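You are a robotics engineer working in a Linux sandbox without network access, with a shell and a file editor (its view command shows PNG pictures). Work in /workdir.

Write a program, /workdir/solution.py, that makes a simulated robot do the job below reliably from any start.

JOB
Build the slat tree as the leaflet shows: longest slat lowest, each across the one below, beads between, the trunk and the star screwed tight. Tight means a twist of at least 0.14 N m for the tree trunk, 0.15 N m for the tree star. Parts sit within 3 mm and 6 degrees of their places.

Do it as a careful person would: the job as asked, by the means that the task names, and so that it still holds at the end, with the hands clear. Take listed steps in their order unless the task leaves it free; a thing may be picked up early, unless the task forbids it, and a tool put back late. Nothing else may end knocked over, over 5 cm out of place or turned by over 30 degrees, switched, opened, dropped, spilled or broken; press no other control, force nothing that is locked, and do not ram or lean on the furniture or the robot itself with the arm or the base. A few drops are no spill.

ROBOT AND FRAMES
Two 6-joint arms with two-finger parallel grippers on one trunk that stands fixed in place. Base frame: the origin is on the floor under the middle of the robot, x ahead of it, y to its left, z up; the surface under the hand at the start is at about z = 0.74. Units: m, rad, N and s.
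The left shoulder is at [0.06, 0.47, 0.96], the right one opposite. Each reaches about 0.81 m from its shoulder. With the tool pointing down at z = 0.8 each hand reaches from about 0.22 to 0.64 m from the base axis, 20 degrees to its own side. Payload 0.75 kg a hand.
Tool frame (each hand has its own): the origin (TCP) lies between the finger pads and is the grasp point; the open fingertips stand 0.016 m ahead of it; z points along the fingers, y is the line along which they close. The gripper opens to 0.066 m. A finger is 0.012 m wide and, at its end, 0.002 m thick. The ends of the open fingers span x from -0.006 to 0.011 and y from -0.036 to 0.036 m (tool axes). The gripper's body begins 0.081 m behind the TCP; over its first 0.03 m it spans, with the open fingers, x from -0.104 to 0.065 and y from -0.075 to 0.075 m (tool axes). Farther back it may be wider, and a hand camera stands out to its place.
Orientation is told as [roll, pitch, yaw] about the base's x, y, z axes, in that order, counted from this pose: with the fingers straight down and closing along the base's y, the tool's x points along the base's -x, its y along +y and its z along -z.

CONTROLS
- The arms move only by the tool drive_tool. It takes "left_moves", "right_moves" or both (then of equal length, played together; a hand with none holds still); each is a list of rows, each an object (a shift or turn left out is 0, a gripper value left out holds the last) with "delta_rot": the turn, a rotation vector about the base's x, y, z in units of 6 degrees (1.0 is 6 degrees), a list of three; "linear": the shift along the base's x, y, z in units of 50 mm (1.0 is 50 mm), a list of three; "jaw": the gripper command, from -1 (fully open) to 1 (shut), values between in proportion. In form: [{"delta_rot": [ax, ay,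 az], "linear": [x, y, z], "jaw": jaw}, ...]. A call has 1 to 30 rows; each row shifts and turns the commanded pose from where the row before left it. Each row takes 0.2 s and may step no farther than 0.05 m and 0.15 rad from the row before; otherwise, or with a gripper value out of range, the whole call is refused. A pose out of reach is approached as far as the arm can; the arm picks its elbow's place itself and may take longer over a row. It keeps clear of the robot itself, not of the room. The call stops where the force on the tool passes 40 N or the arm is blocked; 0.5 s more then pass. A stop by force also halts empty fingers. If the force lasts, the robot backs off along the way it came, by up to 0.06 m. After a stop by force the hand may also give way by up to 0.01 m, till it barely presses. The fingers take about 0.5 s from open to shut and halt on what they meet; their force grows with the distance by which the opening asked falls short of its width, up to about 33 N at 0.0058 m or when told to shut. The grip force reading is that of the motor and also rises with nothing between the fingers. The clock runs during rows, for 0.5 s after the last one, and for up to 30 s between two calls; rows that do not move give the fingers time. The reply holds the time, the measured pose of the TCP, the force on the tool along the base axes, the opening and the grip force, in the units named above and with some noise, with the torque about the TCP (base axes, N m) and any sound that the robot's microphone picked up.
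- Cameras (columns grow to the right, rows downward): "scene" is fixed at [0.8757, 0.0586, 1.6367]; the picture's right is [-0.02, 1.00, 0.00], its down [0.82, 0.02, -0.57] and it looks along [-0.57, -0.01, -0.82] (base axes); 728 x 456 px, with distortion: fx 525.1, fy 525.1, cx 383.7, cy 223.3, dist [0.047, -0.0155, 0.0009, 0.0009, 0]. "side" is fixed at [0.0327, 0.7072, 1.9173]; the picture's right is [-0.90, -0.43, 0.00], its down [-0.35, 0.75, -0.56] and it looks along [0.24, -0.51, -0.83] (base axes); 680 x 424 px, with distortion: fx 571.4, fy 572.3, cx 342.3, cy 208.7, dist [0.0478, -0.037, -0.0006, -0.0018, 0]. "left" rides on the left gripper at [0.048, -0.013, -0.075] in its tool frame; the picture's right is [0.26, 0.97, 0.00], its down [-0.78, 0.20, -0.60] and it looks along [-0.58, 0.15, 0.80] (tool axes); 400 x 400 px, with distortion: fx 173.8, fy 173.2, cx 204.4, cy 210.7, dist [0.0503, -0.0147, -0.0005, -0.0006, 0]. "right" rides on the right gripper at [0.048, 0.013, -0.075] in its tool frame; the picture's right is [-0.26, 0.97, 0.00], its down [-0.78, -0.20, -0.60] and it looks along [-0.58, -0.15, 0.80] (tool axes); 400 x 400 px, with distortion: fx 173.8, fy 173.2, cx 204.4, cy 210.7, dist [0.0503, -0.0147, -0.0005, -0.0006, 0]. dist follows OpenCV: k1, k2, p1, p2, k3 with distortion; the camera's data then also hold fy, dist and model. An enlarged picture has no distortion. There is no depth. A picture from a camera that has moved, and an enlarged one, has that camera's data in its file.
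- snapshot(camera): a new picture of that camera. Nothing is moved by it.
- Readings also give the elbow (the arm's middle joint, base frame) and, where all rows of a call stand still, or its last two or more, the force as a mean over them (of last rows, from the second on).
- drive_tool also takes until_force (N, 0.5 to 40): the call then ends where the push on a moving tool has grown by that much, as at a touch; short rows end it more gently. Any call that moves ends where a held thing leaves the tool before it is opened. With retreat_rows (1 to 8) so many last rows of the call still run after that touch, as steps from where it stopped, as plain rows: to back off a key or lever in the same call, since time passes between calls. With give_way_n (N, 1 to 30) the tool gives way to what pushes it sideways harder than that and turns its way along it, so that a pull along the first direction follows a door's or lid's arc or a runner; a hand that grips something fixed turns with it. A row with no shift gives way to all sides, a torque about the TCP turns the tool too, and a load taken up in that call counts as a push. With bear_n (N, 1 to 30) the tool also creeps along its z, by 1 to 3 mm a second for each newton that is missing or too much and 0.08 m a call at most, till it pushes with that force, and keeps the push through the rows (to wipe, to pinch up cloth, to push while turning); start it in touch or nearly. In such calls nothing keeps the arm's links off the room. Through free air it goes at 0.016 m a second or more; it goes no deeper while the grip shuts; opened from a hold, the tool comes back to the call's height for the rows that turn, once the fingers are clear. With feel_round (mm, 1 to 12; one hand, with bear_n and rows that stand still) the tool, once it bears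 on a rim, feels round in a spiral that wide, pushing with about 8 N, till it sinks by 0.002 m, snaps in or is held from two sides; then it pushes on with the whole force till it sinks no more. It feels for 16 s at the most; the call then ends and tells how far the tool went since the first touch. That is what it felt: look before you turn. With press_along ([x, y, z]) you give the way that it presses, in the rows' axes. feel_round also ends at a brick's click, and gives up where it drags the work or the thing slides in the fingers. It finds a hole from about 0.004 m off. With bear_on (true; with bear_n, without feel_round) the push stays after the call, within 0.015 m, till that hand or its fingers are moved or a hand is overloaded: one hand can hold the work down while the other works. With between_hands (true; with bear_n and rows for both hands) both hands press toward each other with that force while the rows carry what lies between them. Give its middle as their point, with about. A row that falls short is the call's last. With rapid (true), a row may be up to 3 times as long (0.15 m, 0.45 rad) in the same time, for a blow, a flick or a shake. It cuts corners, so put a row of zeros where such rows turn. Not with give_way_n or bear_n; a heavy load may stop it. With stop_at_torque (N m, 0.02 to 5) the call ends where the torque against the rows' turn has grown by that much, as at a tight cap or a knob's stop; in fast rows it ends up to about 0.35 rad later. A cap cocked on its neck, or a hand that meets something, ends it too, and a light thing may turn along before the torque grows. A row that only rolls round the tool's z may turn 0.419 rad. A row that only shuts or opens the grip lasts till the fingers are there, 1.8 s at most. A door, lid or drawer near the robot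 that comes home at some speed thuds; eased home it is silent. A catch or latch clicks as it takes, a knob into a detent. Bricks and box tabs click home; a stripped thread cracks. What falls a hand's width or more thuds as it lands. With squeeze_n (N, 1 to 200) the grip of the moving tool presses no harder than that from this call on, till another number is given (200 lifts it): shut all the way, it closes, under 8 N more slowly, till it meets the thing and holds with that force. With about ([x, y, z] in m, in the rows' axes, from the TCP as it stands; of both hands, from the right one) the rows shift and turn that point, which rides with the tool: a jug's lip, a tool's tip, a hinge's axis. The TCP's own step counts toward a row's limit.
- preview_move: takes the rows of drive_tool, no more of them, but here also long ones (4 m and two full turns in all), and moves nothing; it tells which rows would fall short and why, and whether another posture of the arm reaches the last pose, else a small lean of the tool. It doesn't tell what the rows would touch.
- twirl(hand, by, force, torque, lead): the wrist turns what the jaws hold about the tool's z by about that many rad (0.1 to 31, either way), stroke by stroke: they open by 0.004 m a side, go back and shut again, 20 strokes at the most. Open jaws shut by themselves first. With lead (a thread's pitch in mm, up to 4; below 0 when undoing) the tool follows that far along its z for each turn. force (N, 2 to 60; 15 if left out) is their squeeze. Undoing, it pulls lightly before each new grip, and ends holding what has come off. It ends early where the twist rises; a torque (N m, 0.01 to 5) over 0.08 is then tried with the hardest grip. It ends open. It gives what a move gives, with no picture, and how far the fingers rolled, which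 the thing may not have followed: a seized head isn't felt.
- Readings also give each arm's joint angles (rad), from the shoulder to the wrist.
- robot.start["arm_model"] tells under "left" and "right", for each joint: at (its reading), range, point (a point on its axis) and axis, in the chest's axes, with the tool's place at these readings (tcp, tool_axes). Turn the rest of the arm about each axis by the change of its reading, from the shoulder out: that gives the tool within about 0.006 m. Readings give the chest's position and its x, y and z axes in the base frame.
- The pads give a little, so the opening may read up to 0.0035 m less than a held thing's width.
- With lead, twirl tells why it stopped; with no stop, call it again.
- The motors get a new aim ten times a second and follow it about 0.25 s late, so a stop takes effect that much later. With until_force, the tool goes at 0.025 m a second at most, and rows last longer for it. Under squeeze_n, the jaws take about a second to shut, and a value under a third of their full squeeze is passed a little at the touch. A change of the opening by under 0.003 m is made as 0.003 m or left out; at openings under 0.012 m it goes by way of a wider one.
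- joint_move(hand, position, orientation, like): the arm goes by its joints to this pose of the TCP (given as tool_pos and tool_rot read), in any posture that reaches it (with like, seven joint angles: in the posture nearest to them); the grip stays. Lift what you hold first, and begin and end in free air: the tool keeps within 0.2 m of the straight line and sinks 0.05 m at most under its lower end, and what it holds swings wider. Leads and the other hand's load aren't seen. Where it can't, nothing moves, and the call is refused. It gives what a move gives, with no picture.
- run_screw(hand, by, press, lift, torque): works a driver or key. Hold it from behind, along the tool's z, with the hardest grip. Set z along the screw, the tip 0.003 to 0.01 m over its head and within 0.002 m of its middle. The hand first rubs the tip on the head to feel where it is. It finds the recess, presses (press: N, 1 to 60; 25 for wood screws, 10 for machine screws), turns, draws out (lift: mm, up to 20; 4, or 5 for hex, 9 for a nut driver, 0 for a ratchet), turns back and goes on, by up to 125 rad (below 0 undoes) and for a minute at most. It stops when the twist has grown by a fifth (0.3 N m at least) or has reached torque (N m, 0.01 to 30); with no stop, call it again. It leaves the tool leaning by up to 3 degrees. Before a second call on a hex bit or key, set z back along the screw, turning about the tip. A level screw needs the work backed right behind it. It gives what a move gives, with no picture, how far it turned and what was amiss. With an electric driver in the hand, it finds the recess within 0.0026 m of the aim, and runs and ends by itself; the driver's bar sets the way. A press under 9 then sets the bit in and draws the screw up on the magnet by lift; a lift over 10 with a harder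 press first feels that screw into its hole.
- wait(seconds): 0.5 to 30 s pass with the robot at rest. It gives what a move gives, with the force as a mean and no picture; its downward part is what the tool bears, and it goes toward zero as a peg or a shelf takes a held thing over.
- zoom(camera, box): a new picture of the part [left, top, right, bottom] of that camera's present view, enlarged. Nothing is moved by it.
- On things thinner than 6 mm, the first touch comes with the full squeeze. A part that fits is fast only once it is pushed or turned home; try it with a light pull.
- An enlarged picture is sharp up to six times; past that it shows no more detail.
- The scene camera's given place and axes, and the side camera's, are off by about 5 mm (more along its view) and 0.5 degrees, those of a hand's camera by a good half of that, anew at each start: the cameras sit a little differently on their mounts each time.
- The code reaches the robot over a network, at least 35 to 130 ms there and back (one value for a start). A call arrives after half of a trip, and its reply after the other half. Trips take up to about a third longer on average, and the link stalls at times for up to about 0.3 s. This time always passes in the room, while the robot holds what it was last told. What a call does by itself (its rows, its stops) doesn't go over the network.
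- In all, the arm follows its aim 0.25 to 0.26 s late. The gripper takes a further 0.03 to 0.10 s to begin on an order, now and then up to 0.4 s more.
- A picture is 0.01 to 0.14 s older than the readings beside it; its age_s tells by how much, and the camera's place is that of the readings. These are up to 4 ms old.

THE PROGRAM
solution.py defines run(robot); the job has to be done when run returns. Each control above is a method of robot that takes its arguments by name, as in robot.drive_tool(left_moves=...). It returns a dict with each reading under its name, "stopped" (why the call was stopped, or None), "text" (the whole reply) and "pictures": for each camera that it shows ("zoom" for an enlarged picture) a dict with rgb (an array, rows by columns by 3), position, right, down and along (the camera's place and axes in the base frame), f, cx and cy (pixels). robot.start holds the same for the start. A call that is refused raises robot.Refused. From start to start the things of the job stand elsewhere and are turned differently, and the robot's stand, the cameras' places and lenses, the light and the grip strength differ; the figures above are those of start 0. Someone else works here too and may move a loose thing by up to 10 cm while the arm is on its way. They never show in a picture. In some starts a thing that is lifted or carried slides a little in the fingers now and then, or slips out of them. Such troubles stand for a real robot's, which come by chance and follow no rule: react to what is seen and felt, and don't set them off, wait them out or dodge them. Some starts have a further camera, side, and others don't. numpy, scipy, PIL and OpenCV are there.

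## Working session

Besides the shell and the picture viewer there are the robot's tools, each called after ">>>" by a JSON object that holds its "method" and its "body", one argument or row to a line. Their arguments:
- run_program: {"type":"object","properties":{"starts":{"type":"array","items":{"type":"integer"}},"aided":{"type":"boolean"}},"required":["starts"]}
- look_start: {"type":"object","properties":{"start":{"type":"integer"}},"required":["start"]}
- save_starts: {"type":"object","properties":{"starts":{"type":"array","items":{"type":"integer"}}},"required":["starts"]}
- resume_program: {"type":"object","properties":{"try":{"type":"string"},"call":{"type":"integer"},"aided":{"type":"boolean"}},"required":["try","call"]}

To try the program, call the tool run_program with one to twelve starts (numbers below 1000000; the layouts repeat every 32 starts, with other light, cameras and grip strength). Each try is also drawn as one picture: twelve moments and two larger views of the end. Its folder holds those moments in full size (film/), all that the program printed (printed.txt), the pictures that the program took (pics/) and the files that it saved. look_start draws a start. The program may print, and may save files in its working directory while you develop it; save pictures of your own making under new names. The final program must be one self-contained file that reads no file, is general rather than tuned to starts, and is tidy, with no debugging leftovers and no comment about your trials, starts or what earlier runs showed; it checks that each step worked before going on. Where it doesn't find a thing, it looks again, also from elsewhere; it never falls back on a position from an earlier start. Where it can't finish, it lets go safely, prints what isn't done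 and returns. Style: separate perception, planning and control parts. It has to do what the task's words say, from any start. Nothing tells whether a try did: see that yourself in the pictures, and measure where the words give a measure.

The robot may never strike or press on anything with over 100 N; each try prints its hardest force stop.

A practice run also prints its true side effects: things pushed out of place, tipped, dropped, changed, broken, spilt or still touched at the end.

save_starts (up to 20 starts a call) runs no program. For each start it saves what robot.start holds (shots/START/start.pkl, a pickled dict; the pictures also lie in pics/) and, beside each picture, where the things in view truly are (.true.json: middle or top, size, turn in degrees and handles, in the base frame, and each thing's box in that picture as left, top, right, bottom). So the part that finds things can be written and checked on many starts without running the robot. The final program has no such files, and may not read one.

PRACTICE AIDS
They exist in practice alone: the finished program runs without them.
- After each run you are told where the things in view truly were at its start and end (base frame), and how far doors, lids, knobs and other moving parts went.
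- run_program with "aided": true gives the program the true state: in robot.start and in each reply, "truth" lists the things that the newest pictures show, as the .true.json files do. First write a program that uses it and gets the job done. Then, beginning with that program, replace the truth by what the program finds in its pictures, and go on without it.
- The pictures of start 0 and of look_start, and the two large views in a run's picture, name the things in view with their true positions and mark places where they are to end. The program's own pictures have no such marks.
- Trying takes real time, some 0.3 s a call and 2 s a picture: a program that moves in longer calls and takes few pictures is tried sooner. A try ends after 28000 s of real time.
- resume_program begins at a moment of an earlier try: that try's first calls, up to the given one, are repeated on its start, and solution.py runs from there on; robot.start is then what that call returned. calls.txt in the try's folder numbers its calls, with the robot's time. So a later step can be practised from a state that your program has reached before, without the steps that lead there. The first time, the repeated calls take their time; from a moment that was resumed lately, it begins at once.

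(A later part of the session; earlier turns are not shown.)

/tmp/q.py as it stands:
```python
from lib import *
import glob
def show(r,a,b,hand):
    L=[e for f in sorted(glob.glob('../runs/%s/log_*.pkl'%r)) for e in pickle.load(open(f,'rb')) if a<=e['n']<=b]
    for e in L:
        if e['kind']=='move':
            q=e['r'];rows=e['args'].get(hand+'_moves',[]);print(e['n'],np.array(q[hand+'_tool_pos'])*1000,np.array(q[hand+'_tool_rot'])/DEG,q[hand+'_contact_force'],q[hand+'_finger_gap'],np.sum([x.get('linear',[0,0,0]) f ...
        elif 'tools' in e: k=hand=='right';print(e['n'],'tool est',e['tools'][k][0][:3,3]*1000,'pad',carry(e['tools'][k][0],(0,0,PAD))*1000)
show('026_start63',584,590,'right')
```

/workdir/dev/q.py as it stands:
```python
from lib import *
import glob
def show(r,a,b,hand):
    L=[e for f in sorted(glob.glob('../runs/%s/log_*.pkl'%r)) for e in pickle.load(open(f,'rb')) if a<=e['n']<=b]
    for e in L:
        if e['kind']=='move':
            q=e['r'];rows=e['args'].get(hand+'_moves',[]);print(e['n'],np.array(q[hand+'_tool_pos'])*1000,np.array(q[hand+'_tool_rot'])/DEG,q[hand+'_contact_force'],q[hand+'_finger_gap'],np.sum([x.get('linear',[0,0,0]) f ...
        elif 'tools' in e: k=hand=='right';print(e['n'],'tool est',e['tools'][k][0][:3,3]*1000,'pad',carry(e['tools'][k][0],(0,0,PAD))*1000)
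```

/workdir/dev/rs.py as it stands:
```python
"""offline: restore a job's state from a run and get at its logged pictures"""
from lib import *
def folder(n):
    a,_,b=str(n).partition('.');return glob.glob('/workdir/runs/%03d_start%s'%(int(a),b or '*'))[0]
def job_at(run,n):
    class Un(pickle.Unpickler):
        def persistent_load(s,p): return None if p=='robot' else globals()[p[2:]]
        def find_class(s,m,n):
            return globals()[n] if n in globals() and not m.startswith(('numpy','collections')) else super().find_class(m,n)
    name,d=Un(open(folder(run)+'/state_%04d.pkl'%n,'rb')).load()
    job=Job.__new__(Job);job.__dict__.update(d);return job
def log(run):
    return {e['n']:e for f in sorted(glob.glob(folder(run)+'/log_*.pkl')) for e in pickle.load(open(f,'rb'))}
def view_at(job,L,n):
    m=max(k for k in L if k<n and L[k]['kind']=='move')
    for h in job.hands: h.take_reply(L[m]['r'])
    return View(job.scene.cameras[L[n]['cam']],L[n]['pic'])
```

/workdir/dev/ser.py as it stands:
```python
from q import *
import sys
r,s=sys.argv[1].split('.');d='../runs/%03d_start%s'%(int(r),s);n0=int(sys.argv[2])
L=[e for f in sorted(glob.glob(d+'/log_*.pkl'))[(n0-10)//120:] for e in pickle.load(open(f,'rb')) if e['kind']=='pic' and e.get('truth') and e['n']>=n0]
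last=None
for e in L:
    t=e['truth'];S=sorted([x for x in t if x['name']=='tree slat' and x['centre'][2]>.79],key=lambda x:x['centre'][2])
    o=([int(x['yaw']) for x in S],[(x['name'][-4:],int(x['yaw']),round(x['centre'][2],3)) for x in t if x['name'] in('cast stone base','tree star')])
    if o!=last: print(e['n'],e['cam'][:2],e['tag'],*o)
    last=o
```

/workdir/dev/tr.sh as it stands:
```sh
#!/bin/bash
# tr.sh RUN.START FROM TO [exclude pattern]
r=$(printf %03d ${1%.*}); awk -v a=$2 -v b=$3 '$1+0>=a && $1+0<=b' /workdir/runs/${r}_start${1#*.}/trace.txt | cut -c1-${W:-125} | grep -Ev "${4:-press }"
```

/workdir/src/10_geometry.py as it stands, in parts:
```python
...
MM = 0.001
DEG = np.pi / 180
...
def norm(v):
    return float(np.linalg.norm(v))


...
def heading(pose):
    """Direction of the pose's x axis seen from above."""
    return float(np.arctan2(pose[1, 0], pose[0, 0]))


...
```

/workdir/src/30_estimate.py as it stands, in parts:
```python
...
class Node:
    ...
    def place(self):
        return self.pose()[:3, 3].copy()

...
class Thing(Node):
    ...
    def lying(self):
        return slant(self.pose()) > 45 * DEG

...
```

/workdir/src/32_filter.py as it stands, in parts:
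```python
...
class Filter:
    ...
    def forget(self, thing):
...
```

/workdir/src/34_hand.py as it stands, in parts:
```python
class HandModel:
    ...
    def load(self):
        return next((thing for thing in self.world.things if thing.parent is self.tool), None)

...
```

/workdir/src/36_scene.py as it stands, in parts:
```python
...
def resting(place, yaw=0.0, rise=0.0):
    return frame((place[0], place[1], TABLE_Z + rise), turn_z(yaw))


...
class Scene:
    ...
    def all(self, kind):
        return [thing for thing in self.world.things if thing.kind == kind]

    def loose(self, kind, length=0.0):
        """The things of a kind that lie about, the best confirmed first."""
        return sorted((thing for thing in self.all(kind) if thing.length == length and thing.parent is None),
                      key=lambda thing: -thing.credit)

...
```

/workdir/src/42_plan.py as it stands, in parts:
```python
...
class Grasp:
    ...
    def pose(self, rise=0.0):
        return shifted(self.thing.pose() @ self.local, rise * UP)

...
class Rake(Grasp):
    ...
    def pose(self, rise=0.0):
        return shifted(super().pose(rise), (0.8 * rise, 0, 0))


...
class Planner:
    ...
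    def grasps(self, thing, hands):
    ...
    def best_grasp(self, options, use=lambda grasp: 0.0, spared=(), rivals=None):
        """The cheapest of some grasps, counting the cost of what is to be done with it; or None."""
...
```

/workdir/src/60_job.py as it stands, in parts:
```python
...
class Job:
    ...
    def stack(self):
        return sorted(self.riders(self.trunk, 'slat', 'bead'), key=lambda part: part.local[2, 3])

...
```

```bash
cd /workdir; W=200 dev/tr.sh 38.172 319 337 "again" | head -30; echo ...; W=200 dev/tr.sh 38.172 608 664 "again| \. " ; cd dev; python - <<'E'
from rs import *
for n in (610,636,648,660):
    try: job=job_at('38.172',n)
    except Exception as e: print(n,e);continue
    print(n,[(t.kind,(t.place()*1000).round().tolist(),t.credit,t.lying()) for t in job.world.things if t.parent is None])
L=log('38.172')
for n in (5,322,609,659,670):
    for k in range(n,n+8):
        if L[k]['kind']=='pic' and L[k]['truth']:
            print(k,[(t['name'][-4:],t['centre'],t['tilt']) for t in L[k]['truth'] if t['centre'][2]<.76 and t['name'] in('barrel bead','tree slat','trunk holder','cast stone base')]);break
E
ls ../runs/038_start172/state*|tr '\n' ' '|sed 's/..\/runs\/038_start172\///g'; python ser.py 38.179 700
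```

```text
 319   549   pick G(right bead lean0 off0 c0.00)
 322   555    . ri 0.5mm 0.2deg ho9 be9 be9 BE0 st9 sl9 0.4s
 323   555    . riz 0.1mm 0.0deg be9 be9 BE0 SL3 0.2s
 323   555    . ri 0.0mm 0.0deg ho9 be9 be9 BE0 st9 sl9 0.5s
 323   555    SETBACK the bead is not where it was
 323   555  recover 1
 325   567    locate_tree
 327   567     . scz 0.2mm 0.0deg ho9 ba9 sl9 sl9 sl9 be9 be9 be9 tr9 sl9 sl9 sl9 be9 0.8s
 327   567     . siz 0.2mm 0.0deg ho9 ba9 sl8 sl8 sl9 be9 be9 be9 st9 tr9 sl9 sl9 sl9 be9 0.6s
 327   567     . scz 0.0mm 0.0deg ho9 ba9 sl9 sl9 sl9 be9 be9 be9 tr9 sl9 sl9 sl9 be9 0.6s
 327   567     . siz 0.1mm 0.0deg ho9 ba9 sl8 sl8 sl9 be9 be9 be9 st9 tr9 sl9 sl9 sl9 be9 0.6s
 327   567    inspect_top
 333   567    . sc 0.1mm 0.0deg ho9 ba8 sl9 sl9 sl9 be9 be9 be9 st9 tr9 sl8? sl9 sl9 be9 0.7s
 333   567    . si 0.1mm 0.0deg ho9 ba9 sl7? sl8? sl8 be9 be9 be9 st9 tr5? sl9? sl8 sl9? be9 0.6s
 334   567    . scz 0.1mm 0.0deg ho9 ba9 sl9 be9 be9 be9 st9 tr8 sl9? sl9 sl9 be9 0.3s
 335   567    . scz 0.1mm 0.0deg ho9 ba9 sl9 sl9 sl9 be9 tr9 sl9 sl9 sl9 be9 0.7s
 336   567    . scz 0.0mm 0.0deg ho9 ba9 sl9 sl9 sl9 be9 be9 be9 st9 tr9 sl9 sl9 sl9 be9 0.8s
 337   567    . scz 0.0mm 0.0deg ba9 sl9 sl9 sl9 be9 tr9 sl9 sl9 sl9 be9 0.3s
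 337   567    = holder(3,4) base(3,4) slat65(3,2) slat115(3,2) slat165(3,3) bead(3,4) bead(3,3) bead(3,4) bead(3,4) star(3,3) trunk(3,4) slat90(3,3) slat190(3,4) slat140(3,4) bead(3,3)
 337   567  add_layer
 337   567   SETBACK the bead was out of reach
 337   567  recover 2
 337   567    locate_tree
...
 610   982  add_layer
 610   982   SETBACK the bead was out of reach
 610   982  recover 1
 612   991    locate_tree
 614   991    inspect_top
 624   991    = holder(3,4) base(3,4) slat65(3,2) slat115(3,2) slat165(3,3) bead(3,4) bead(3,3) bead(3,4) bead(3,4) star(3,3) trunk(3,4) slat90(3,3) slat190(3,4) slat140(3,4) bead(3,3)
 624   991  add_layer
 624   991   SETBACK the bead was out of reach
 624   991  recover 2
 624   991    locate_tree
 626   991    inspect_top
 636   991    = holder(3,4) base(3,4) slat65(3,2) slat115(3,2) slat165(3,3) bead(3,4) bead(3,3) bead(3,4) bead(3,4) star(3,3) trunk(3,4) slat90(3,3) slat190(3,4) slat140(3,4) bead(3,3)
 636   991  add_layer
 636   991   SETBACK the bead was out of reach
 636   991  recover 3
 636   991    locate_tree
 638   991    inspect_top
 648   991    = holder(3,4) base(3,4) slat65(3,2) slat115(3,2) slat165(3,3) bead(3,4) bead(3,3) bead(3,4) bead(3,4) star(3,3) trunk(3,4) slat90(3,3) slat190(3,4) slat140(3,4) bead(3,3)
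 648   991  add_layer
 648   991   SETBACK the bead was out of reach
 648   991  recover 4
 648   991    locate_tree
 650   991    inspect_top
 660   991    = holder(3,4) base(3,4) slat65(3,2) slat115(3,2) slat165(3,3) bead(3,4) bead(3,3) bead(3,4) bead(3,4) star(3,3) trunk(3,4) slat90(3,3) slat190(3,4) slat140(3,4) bead(3,3)
 660   991  add_layer
 661  1026   pick G(left bead lean43 off0 c0.38)
610 [('holder', [579.0, -197.0, 740.0], 3, False), ('base', [335.0, -39.0, 740.0], 3, False), ('slat', [523.0, 218.0, 740.0], 3, False), ('star', [602.0, -230.0, 748.0], 3, False), ('bead', [422.0, -55.0, 740.0], 3, False)]
636 [('holder', [579.0, -197.0, 740.0], 3, False), ('base', [335.0, -40.0, 740.0], 3, False), ('slat', [523.0, 218.0, 740.0], 3, False), ('star', [602.0, -230.0, 748.0], 3, False), ('bead', [422.0, -55.0, 740.0], 3, False)]
648 [('holder', [579.0, -197.0, 740.0], 3, False), ('base', [335.0, -39.0, 740.0], 3, False), ('slat', [523.0, 218.0, 740.0], 3, False), ('star', [602.0, -230.0, 748.0], 3, False), ('bead', [422.0, -55.0, 740.0], 3, False)]
660 [('holder', [579.0, -197.0, 740.0], 3, False), ('base', [335.0, -39.0, 740.0], 3, False), ('slat', [523.0, 218.0, 740.0], 3, False), ('star', [602.0, -230.0, 748.0], 3, False), ('bead', [422.0, -55.0, 740.0], 3, False)]
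5 [('base', [0.401, 0.001, 0.758], 0), ('slat', [0.469, 0.202, 0.745], 0), ('bead', [0.401, -0.154, 0.747], 0), ('slat', [0.636, 0.201, 0.745], 0), ('bead', [0.442, -0.113, 0.747], 0), ('slat', [0.316, 0.177, 0.745], 0), ('bead', [0.516, -0.087, 0.747], 0), ('slat', [0.572, 0.206, 0.745], 0), ('bead', [0.48, -0.165, 0.747], 0), ('slat', [0.367, 0.142, 0.745], 0), ('bead', [0.351, -0.16, 0.747], 0), ('slat', [0.521, 0.216, 0.745], 0)]
322 [('base', [0.333, -0.04, 0.758], 0), ('bead', [0.401, -0.154, 0.747], 0), ('bead', [0.42, -0.056, 0.747], 0), ('slat', [0.316, 0.177, 0.745], 0), ('bead', [0.516, -0.087, 0.747], 0), ('slat', [0.572, 0.206, 0.745], 0), ('bead', [0.48, -0.165, 0.747], 0), ('slat', [0.367, 0.142, 0.745], 0), ('slat', [0.521, 0.216, 0.745], 0), ('lder', [0.577, -0.198, 0.748], 0)]
609 [('base', [0.333, -0.04, 0.758], 0), ('bead', [0.42, -0.056, 0.747], 0), ('slat', [0.521, 0.216, 0.745], 0), ('lder', [0.577, -0.198, 0.748], 0)]
659 [('base', [0.333, -0.04, 0.758], 0), ('bead', [0.42, -0.056, 0.747], 0), ('slat', [0.521, 0.216, 0.745], 0)]
673 [('base', [0.333, -0.04, 0.758], 0), ('slat', [0.521, 0.216, 0.745], 0), ('lder', [0.577, -0.198, 0.748], 0)]
state_0000.pkl state_0028.pkl state_0055.pkl state_0111.pkl state_0189.pkl state_0232.pkl state_0276.pkl state_0318.pkl state_0323.pkl state_0337.pkl state_0349.pkl state_0393.pkl state_0432.pkl state_0474.pkl state_0531.pkl state_0574.pkl state_0610.pkl state_0624.pkl state_0636.pkl state_0648.pkl state_0660.pkl state_0697.pkl state_0745.pkl state_0747.pkl state_0762.pkl state_0814.pkl state_0927.pkl state_0939.pkl 700 ri thread [149, -122, -32, -121, 149, 56] [('base', -49, 0.758), ('star', -108, 0.781)]
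704 ri thread [149, -122, -32, -121, 149, 55] [('base', -49, 0.758), ('star', -108, 0.781)]
711 le thread [149, -121, -32, -121, 149, 55] [('base', -49, 0.759), ('star', -108, 0.781)]
716 ri add_layer [149, -121, -32, -121, 149, 55] [('base', -49, 0.758), ('star', -108, 0.781)]
734 ri pick [149, -121, -32, -121, 149, 55] [('base', -49, 0.758), ('star', -108, 0.825)]
738 ri thread [149, -121, -32, -121, 149, 55] [('base', -49, 0.758), ('star', 15, 1.023)]
742 le thread [149, -121, -32, -121, 149, 55] [('base', -49, 0.758), ('star', 15, 0.999)]
747 le thread [149, -121, -32, -121, 149, 55] [('base', -49, 0.758), ('star', 15, 0.993)]
753 ri thread [149, -121, -31, -121, 149, 55] [('base', -49, 0.759), ('star', 15, 0.977)]
754 le thread [149, -121, -31, -121, 149, 55] [('base', -48, 0.759), ('star', 15, 0.977)]
760 le hold_down [149, -121, -31, -120, 149, 56] [('base', -48, 0.759), ('star', 15, 0.977)]
767 le hold_down [149, -122, -32, -122, 148, 54] [('base', -48, 0.758), ('star', 15, 0.977)]
768 le hold_down [149, -122, -33, -122, 148, 54] [('base', -48, 0.758), ('star', 15, 0.977)]
773 ri regrip [143, -129, -40, -129, 141, 47] [('base', -55, 0.758), ('star', 95, 0.977)]
787 le square [143, -130, -40, -129, 141, 47] [('base', -55, 0.758), ('star', 48, 0.976)]
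804 le square [143, -130, -40, -129, 141, 52] [('base', -55, 0.758), ('star', 48, 0.976)]
834 ri regrip [141, -131, -41, -130, 139, 51] [('base', -56, 0.758), ('star', -79, 0.976)]
842 ri regrip [141, -131, -41, -130, 139, 51] [('base', -56, 0.758), ('star', 101, 0.976)]
850 ri regrip [140, -132, -42, -131, 138, 49] [('base', -58, 0.758), ('star', -80, 0.975)]
859 ri regrip [140, -132, -42, -131, 138, 50] [('base', -58, 0.758), ('star', 101, 0.975)]
868 ri regrip [140, -132, -42, -131, 138, 50] [('base', -58, 0.758), ('star', -80, 0.974)]
876 ri regrip [140, -132, -42, -131, 138, 50] [('base', -58, 0.758), ('star', 100, 0.974)]
894 sc locate_tree [139, -134, -44, -134, 135, 46] [('base', -58, 0.758), ('star', -21, 0.973)]
```

```bash
cd /workdir; rm -rf runs/038_*/pics; sed -n 183,300p src/42_plan.py; cd dev; cat > zone.py <<'E'
from rs import *
import time,os
if os.environ.get('X'): exec(open(os.environ['X']).read())
def zone(run,n,step=15):
    job=job_at(run,n);P=job.planner
    for t in list(job.world.things):
        if t.parent is None and t.kind in('slat',): job.world.forget(t)
    B=job.scene.loose('bead');bead=B[0]
    for t in B[1:]: job.world.forget(t)
    c=job.base.place();print(run,n,len(job.stack),'base',c[:2],'heading %.0f'%(heading(job.stack[0].pose())/DEG));bad=0;t0=time.time()
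    for dx in range(135,-136,-step):
        row=''
        for dy in range(135,-136,-step):
            r=np.hypot(dx,dy)
            if r<60 or r>140 or c[0]+dx*MM<.2: row+='  ';continue
            bead.local=resting(c+(dx*MM,dy*MM,0));g=P.best_grasp(P.grasps(bead,job.hands))
            row+=' '+('.' if g and type(g) is Grasp else '+' if g else '#');bad+=g is None
        print(row)
    print('bad',bad,'%.0fs'%(time.time()-t0))
for a in sys.argv[1:]:
    r,n=a.split(':');zone(r,int(n))
E
python zone.py 38.172:610 > z1.txt & python zone.py 38.172:337 > z2.txt; wait; paste z1.txt z2.txt | expand -t 60
```

```text
        """A grasp of a threaded slat that turns it about the trunk by an angle as the fingers shut."""
        options = [Grasp(hand, slat, yaw, lean, offset) for hand in self.hands for yaw in (0, np.pi) for lean in LEANS
                   for offset in np.array([0, 15, -15, 28, -28, 42, -42, 56, -56]) * MM if abs(offset) < slat.length / 2 - 16 * MM]
        top = max(part.above(HOLDS[part.kind][3])[2] for part in tree)
        for grasp in options:
            grasp.local = frame(axes=turn_z(angle)) @ grasp.local
            grasp.hover = max(grasp.hover, top - slat.place()[2] + 20 * MM)
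        return self.best_grasp(options, spared=[thing for thing in tree if thing.place()[2] < slat.place()[2]])

    def raking(self, thing):
        options = [Rake(hand, thing, turned * DEG, lean * DEG) for hand in self.hands if not hand.load()
                   for turned in (0, 12, -12) for lean in (30, 37, 43, 50, -30, -37, -43, -50)]
        return self.best_grasp(options, lambda rake: Space(self.scene, Body(rake.hand, rake.opening), [thing]).cost(
            [shifted(rake.pose(), share * Rake.WAY) for share in (0.5, 1)]))

    def free_places(self, thing):
        """Poses on the table, amid the kit's other parts and clear of them, of the work and of strange things."""
        marks, own = self.scene.marks(), balls_of(thing.kind, thing.length)
        low, high = np.maximum(marks.min(0), (0.27, -1)), marks.max(0)
        others = np.vstack([other.balls() for other in self.scene.world.things if other is not thing]
                           + [np.r_[self.work_spot, TABLE_Z, 0.085], self.scene.clutter])
        for x in np.arange(low[0], high[0], 0.02):
            for y in np.arange(low[1], high[1], 0.02):
                for yaw in ANY_YAW[::2]:
                    balls = carry_balls(resting((x, y), yaw), own)
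                    places = balls[:, :2]
                    if (cdist(places, others[:, :2]) - balls[:, 3:] - others[:, 3]).min() < 18 * MM:
                        continue
                    if (places >= low).all() and (places <= high).all() and (places[:, 0] < far_side(marks, places[:, 1])).all():
                        yield resting((x, y), yaw)

    def resting_place(self, hand, thing, grip, target=None, hands=()):
        """A target on the table for a load, from where a grasp serves the true target; or None.

        A bead that is held from the side may be set on its rim, from where it tips upright.
        """
        seconds = [Grasp(other, thing, 0, lean) for other in hands for lean in LEANS] if target else []
        seconds = [(grasp.cost + self.lowering(grasp.hand, thing, grasp.grip, target)[0], grasp) for grasp in seconds]
        seconds = sorted((option for option in seconds if option[0] < np.inf), key=lambda option: option[0])[:3]
        steepest = 56 * DEG if grip[0, 2] < 0 else 35 * DEG
        tipping = np.clip(slant(grip) - steepest + 10 * DEG, 0, 35 * DEG) if thing.kind == 'bead' and slant(grip) > steepest else 0
        tilt, options = turn(tipping * unit(np.cross(UP, grip[2, :3]))), []
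        for pose in self.free_places(thing):
            cost = strain(hand.joints_for(pose @ frame(axes=tilt) @ inverse(grip))) + 2 * norm(pose[:2, 3] - thing.place()[:2])
            cost += 10 * max(0.0, 0.16 - norm(pose[:2, 3] - self.work_spot))
            if cost < np.inf and not target:
                options.append((cost, pose, None, None))
            for use, grasp in seconds if cost < np.inf else []:
                for yaw in (0, np.pi) if thing.kind in SKEWS else ANY_YAW[::3]:
                    again = pose @ frame(axes=turn_z(yaw)) @ grasp.local
                    options.append((cost + use + strain(grasp.hand.joints_for(again)), pose, grasp, again))
        for cost, pose, grasp, again in sorted(options, key=lambda option: option[0])[:300]:
            place = Target((pose[:3, 3] + 9 * MM * np.sin(tipping) * UP).copy, [heading(pose)], tilt=tilt)
            if cost < np.inf and self.lowering(hand, thing, grip, place)[0] < np.inf and (
                    grasp is None or Space(self.scene, Body(grasp.hand, grasp.opening), [thing]).cost(
                        [shifted(again, grasp.hover * UP), again]) < 1.5):
                return place
        return None

    def choose_work_spot(self, base):
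        """Where both hands reach the tree's top, on the table and with room around it."""
        left, right = self.hands
        others = [(thing, thing.balls()) for thing in self.scene.world.things if thing is not base]
        front = max(0.32, self.scene.marks()[:, 0].min() + 0.018)

        def cost(spot):
            point = np.r_[spot, TABLE_Z]
            total = 200 * max(0, right.distance(point) - 0.515) + 8 * max(0, left.distance(point) - 0.57)
            total += 20 * max(0, 0.47 - right.distance(point)) + 6 * max(0, 0.34 - spot[0])
            for thing, balls in others:
                room = (np.linalg.norm(balls[:, :2] - spot, axis=1) - balls[:, 3]).min() - BASE_RADIUS
                if thing.kind in ('bead', 'slat'):
                    total += 0.6 * (room < 12 * MM) + 5 * np.clip(50 * MM - room, 0, 40 * MM)
                else:
                    total += 30 * max(0, (30 if thing.kind == 'holder' else 75) * MM - room)
            return total + 0.3 * (norm(spot - base.place()[:2]) > 1 * MM)

        spots = [np.array([x, y]) for x in front + np.arange(0, 0.09, 0.01) for y in np.arange(-0.14, 0.05, 0.01)]
        self.work_spot = min(spots + [base.place()[:2]], key=cost)

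    def tree_balls(self):
        """The room that the tree will take."""
        foot = np.r_[self.work_spot, TABLE_Z]
        return np.vstack([carry_balls(frame(foot), balls_of('base', 0)), np.c_[foot + rings([(0.07, 0.075)], 14), np.full(14, 0.022)],
                          [np.r_[foot + z * UP, radius] for z, radius in ((0.11, 0.06), (0.15, 0.045), (0.19, 0.03))]])

    def in_the_way(self):
        """The beads and slats that lie where the base is to stand, or that the tree would bar from the hands."""
        def barred(thing):
            balls = thing.balls()
            room = (np.linalg.norm(balls[:, :2] - self.work_spot, axis=1) - balls[:, 3]).min() - BASE_RADIUS
            return room < 10 * MM or (room < 0.12 and not self.best_grasp(self.grasps(thing, self.hands), rivals=self.tree_balls()))

        return [thing for thing in self.scene.world.things if thing.kind in ('bead', 'slat') and thing.parent is None and barred(thing)]

    def presses(self, hand, base):
        """Costs, headings and leans with which a hand can hold the base down, the best first."""
        space, azimuth = Space(self.scene, Body(hand, PRESS_GAP), [base]), hand.azimuth(base.place())
        options = [(space.cost(press_approach(base, azimuth + turned, lean)) + 4 * lean + abs(turned), azimuth + turned, lean)
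                   for turned in np.arange(-48, 49, 4) * DEG for lean in (56 * DEG, 61 * DEG)]
        return sorted(option for option in options if option[0] < np.inf)

    def first_heading(self, hand, base, slat, tip):
        """A heading of the lowest slat that lets a hand thread both ways and later reach the base between them."""
        grips = [inverse(Grasp(hand, slat, yaw, lean).local) for lean in LEANS for yaw in (0, np.pi)]

        def threading(yaw):
            return min([4] + [strain(hand.joints_for(frame(tip + HOVER * UP, turn_z(yaw)) @ inverse(grip))) for grip in grips])

        options = [(cost + 8 * abs(off) + threading(yaw + off + 45 * DEG) + threading(yaw + off - 45 * DEG), yaw + off)
                   for cost, yaw, _ in self.presses(hand, base) for off in (-3 * DEG, 0, 3 * DEG)]
        return min(options, default=(0, hand.azimuth(tip)))[1] + 45 * DEG

    def collar_stroke(self, hand, base, trunk, rivals):
        """Heading, lean and sweep of a clockwise stroke on the trunk's collar, or None."""
        space = Space(self.scene, Body(hand, 42 * MM), [base, trunk], rivals)
        best = np.inf, None
        for lean in np.array([56, 52, -48]) * DEG:
38.172 610 9 base [ 0.33 -0.04] heading -28                 38.172 337 3 base [ 0.33 -0.04] heading -28
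               . . . . .                                                   . . . . .              
           . . . . . . . . .                                           . . . . . . . . .          
       . . . . . . . . . . . . .                                   . . . . . . . . . . . . .      
     . . . . . . . . # # . . . . .                               . . . . . . . . # . . . . . .    
     . . . . . . . . # # . . . . .                               . . . . . . . . # # . . . . .    
   . . . . . . . # # # . # . . . . .                           . . . . . . . # # # . # . . . . .  
   . . . . . #           # . . . . .                           . . . . . #           # . . . . .  
 . . . . . .               . . . . . .                       . . . . . .               . . . . . .
 . . . . . .               . . . . . .                       . . . . . #               . . . . . .
 . . . . . .               . . . . . .                       . . . . . .               . . . . . .
 . . . . . .               . . . . . .                       . . . . . .               . . . . . .
 . . . . . .               . . . . . .                       . . . . . .               . . . . . .
   . . . . . #           # . . . . .                           . . . . . #           # . . . . .  
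   . . . . . # # # # # # # # . . . .                           . . . . . # # # # # # . . . . . .  
     . . . . # # # # # # # # . . .                               . . . . # # # # # # . . . . .    
     . . . # # # # # # # # # . . .                               . . . # # # # # # # # # . . .    
       . . . # # # # # # # # . .                                   . . . # # # # # # # # . .      
           # # # # # # # # #                                           # # # # # # # # #          
                                                                                                  
bad 54 32s                                                  bad 50 31s
```

```bash
cd /workdir/dev; cat > mover.py <<'E'
"""jumps of things lying on the table, away from both hands"""
from q import *
import sys
from numpy.linalg import norm
for r in sys.argv[1:]:
  for d in sorted(glob.glob('../runs/%03d_*'%int(r))):
    if not any(w in open(d+'/printed.txt').read() for w in ('not where','out of reach','missed')): continue
    L=[e for f in sorted(glob.glob(d+'/log_*.pkl')) for e in pickle.load(open(f,'rb')) if e['kind']=='pic' and e.get('truth')]
    known={};out=[]
    for e in L:
        T=e['truth'];base=[t['centre'][:2] for t in T if t['name']=='cast stone base']
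        for t in T:
            if t['name'] not in('barrel bead','tree slat','cast stone base'): continue
            key=t['name'],round(t['size'][0],3);c=np.array(t['centre'])
            if c[2]>(.7595 if 'base' in t['name'] else .7485): continue
            K=known.setdefault(key,[])
            if all(norm(c-k)>.012 for k in K):
                if e['n']>28 and e['tag'] not in('set_down','hold_down','screw_trunk','wrench','regrip'): out.append('%d %s %s %s base %s'%(e['n'],e['tag'],t['name'][-4:],c[:2],base and base[0]))
                K.append(c)
    print(d[-12:],*out,sep=' | ',flush=True)
E
python mover.py 26 27 29 30 > m1.txt & python mover.py 32 33 37 38 > m2.txt; wait; cat m1.txt m2.txt | cut -c1-220
```

```text
/026_start52
/026_start57 | 630 pick slat [0.45 0.12] base [0.339, -0.046]
/026_start62
/026_start63 | 595 locate_tree bead [ 0.57 -0.13] base [0.4, -0.091] | 595 locate_tree bead [ 0.6  -0.21] base [0.4, -0.091]
/026_start68 | 368 pick slat [0.36 0.11] base [0.307, -0.024]
/027_start65 | 56 pick bead [ 0.39 -0.2 ] base [0.48, -0.001]
/027_start66 | 248 pick bead [ 0.4  -0.14] base [0.338, -0.04] | 468 locate_tree slat [0.41 0.1 ] base [0.335, -0.043] | 499 locate_tree slat [0.2  0.16] base [0.335, -0.043]
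/027_start69 | 32 pick bead [ 0.36 -0.08] base [0.391, 0.109]
/027_start71 | 339 locate_tree bead [0.65 0.01] base [0.345, -0.051] | 339 locate_tree bead [ 0.59 -0.01] base [0.345, -0.051]
/027_start72 | 56 pick base [ 0.35 -0.03] base [0.351, -0.029]
029_start102 | 428 locate_tree bead [0.64 0.19] base [0.339, -0.036]
029_start105
/029_start66 | 344 pick bead [ 0.2  -0.14] base [0.339, -0.04] | 427 locate_tree slat [0.24 0.15] base [0.339, -0.04]
/029_start98 | 426 locate_tree slat [0.24 0.15] base [0.335, -0.038]
030_start110 | 645 locate_tree bead [ 0.34 -0.27] base [0.339, -0.038]
030_start111 | 32 pick bead [ 0.37 -0.07] base [0.59, 0.116]
030_start112 | 499 pick bead [ 0.36 -0.25] base [0.34, -0.05]
030_start113 | 82 pick bead [ 0.4  -0.15] base [0.456, -0.017]
030_start116 | 323 pick bead [ 0.4  -0.26] base [0.316, -0.028]
030_start119 | 257 pick bead [ 0.3 -0.2] base [0.365, -0.062]
030_start120 | 669 pick slat [0.55 0.33] base [0.338, -0.05]
030_start121 | 228 pick slat [0.46 0.13] base [0.347, -0.048]
032_start123 | 474 pick slat [0.31 0.36] base [0.34, -0.049]
032_start124 | 338 pick bead [ 0.4  -0.11] base [0.349, -0.049]
032_start125 | 276 pick bead [ 0.39 -0.19] base [0.319, -0.026]
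032_start126 | 350 pick bead [ 0.28 -0.16] base [0.337, -0.04]
032_start128
032_start129
032_start130 | 443 locate_tree slat [0.24 0.15] base [0.34, -0.039]
032_start131 | 458 pick bead [ 0.39 -0.2 ] base [0.317, -0.032]
033_start142
033_start144 | 32 pick bead [ 0.33 -0.09] base [0.477, 0.081]
037_start162 | 456 locate_tree slat [0.24 0.15] base [0.339, -0.041]
037_start166 | 368 pick slat [0.54 0.2 ] base [0.334, -0.04]
038_start172 | 322 pick bead [ 0.42 -0.06] base [0.333, -0.04]
038_start173 | 59 pick bead [ 0.37 -0.04] base [0.474, 0.051]
038_start174 | 337 pick slat [0.56 0.14] base [0.329, -0.04]
038_start178
```

```bash
cd /workdir; ls; ls runs | tail -5; df -h . | tail -1; wc -l src/*; cat dev/opt.py; cat dev/build.py
```

```text
dev
pics
runs
shots
solution.py
src
start0
038_start177
038_start178
038_start179
038_start180
038_start181
/dev/vda        252G   26G   56G  32% /
   149 src/10_geometry.py
   171 src/20_shapes.py
   298 src/30_estimate.py
   310 src/32_filter.py
    63 src/34_hand.py
   335 src/36_scene.py
   165 src/40_space.py
   347 src/42_plan.py
   158 src/50_control.py
   291 src/54_skills.py
   435 src/60_job.py
  2722 total
import sys,glob
parts=sorted(glob.glob('/workdir/src/[1-6]*.py'))
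if len(sys.argv)>1: parts=[p for p in parts if '/6' not in p or sys.argv[1].startswith('y')]+(['/workdir/dev/xp.py'] if sys.argv[1].startswith('x') else [])+['/workdir/dev/%s.py'%sys.argv[1]]
s=''.join(open(p).read() for p in parts)
compile(s,'solution.py','exec');open('/workdir/solution.py','w').write(s);print(len(s.splitlines()),'lines')
```

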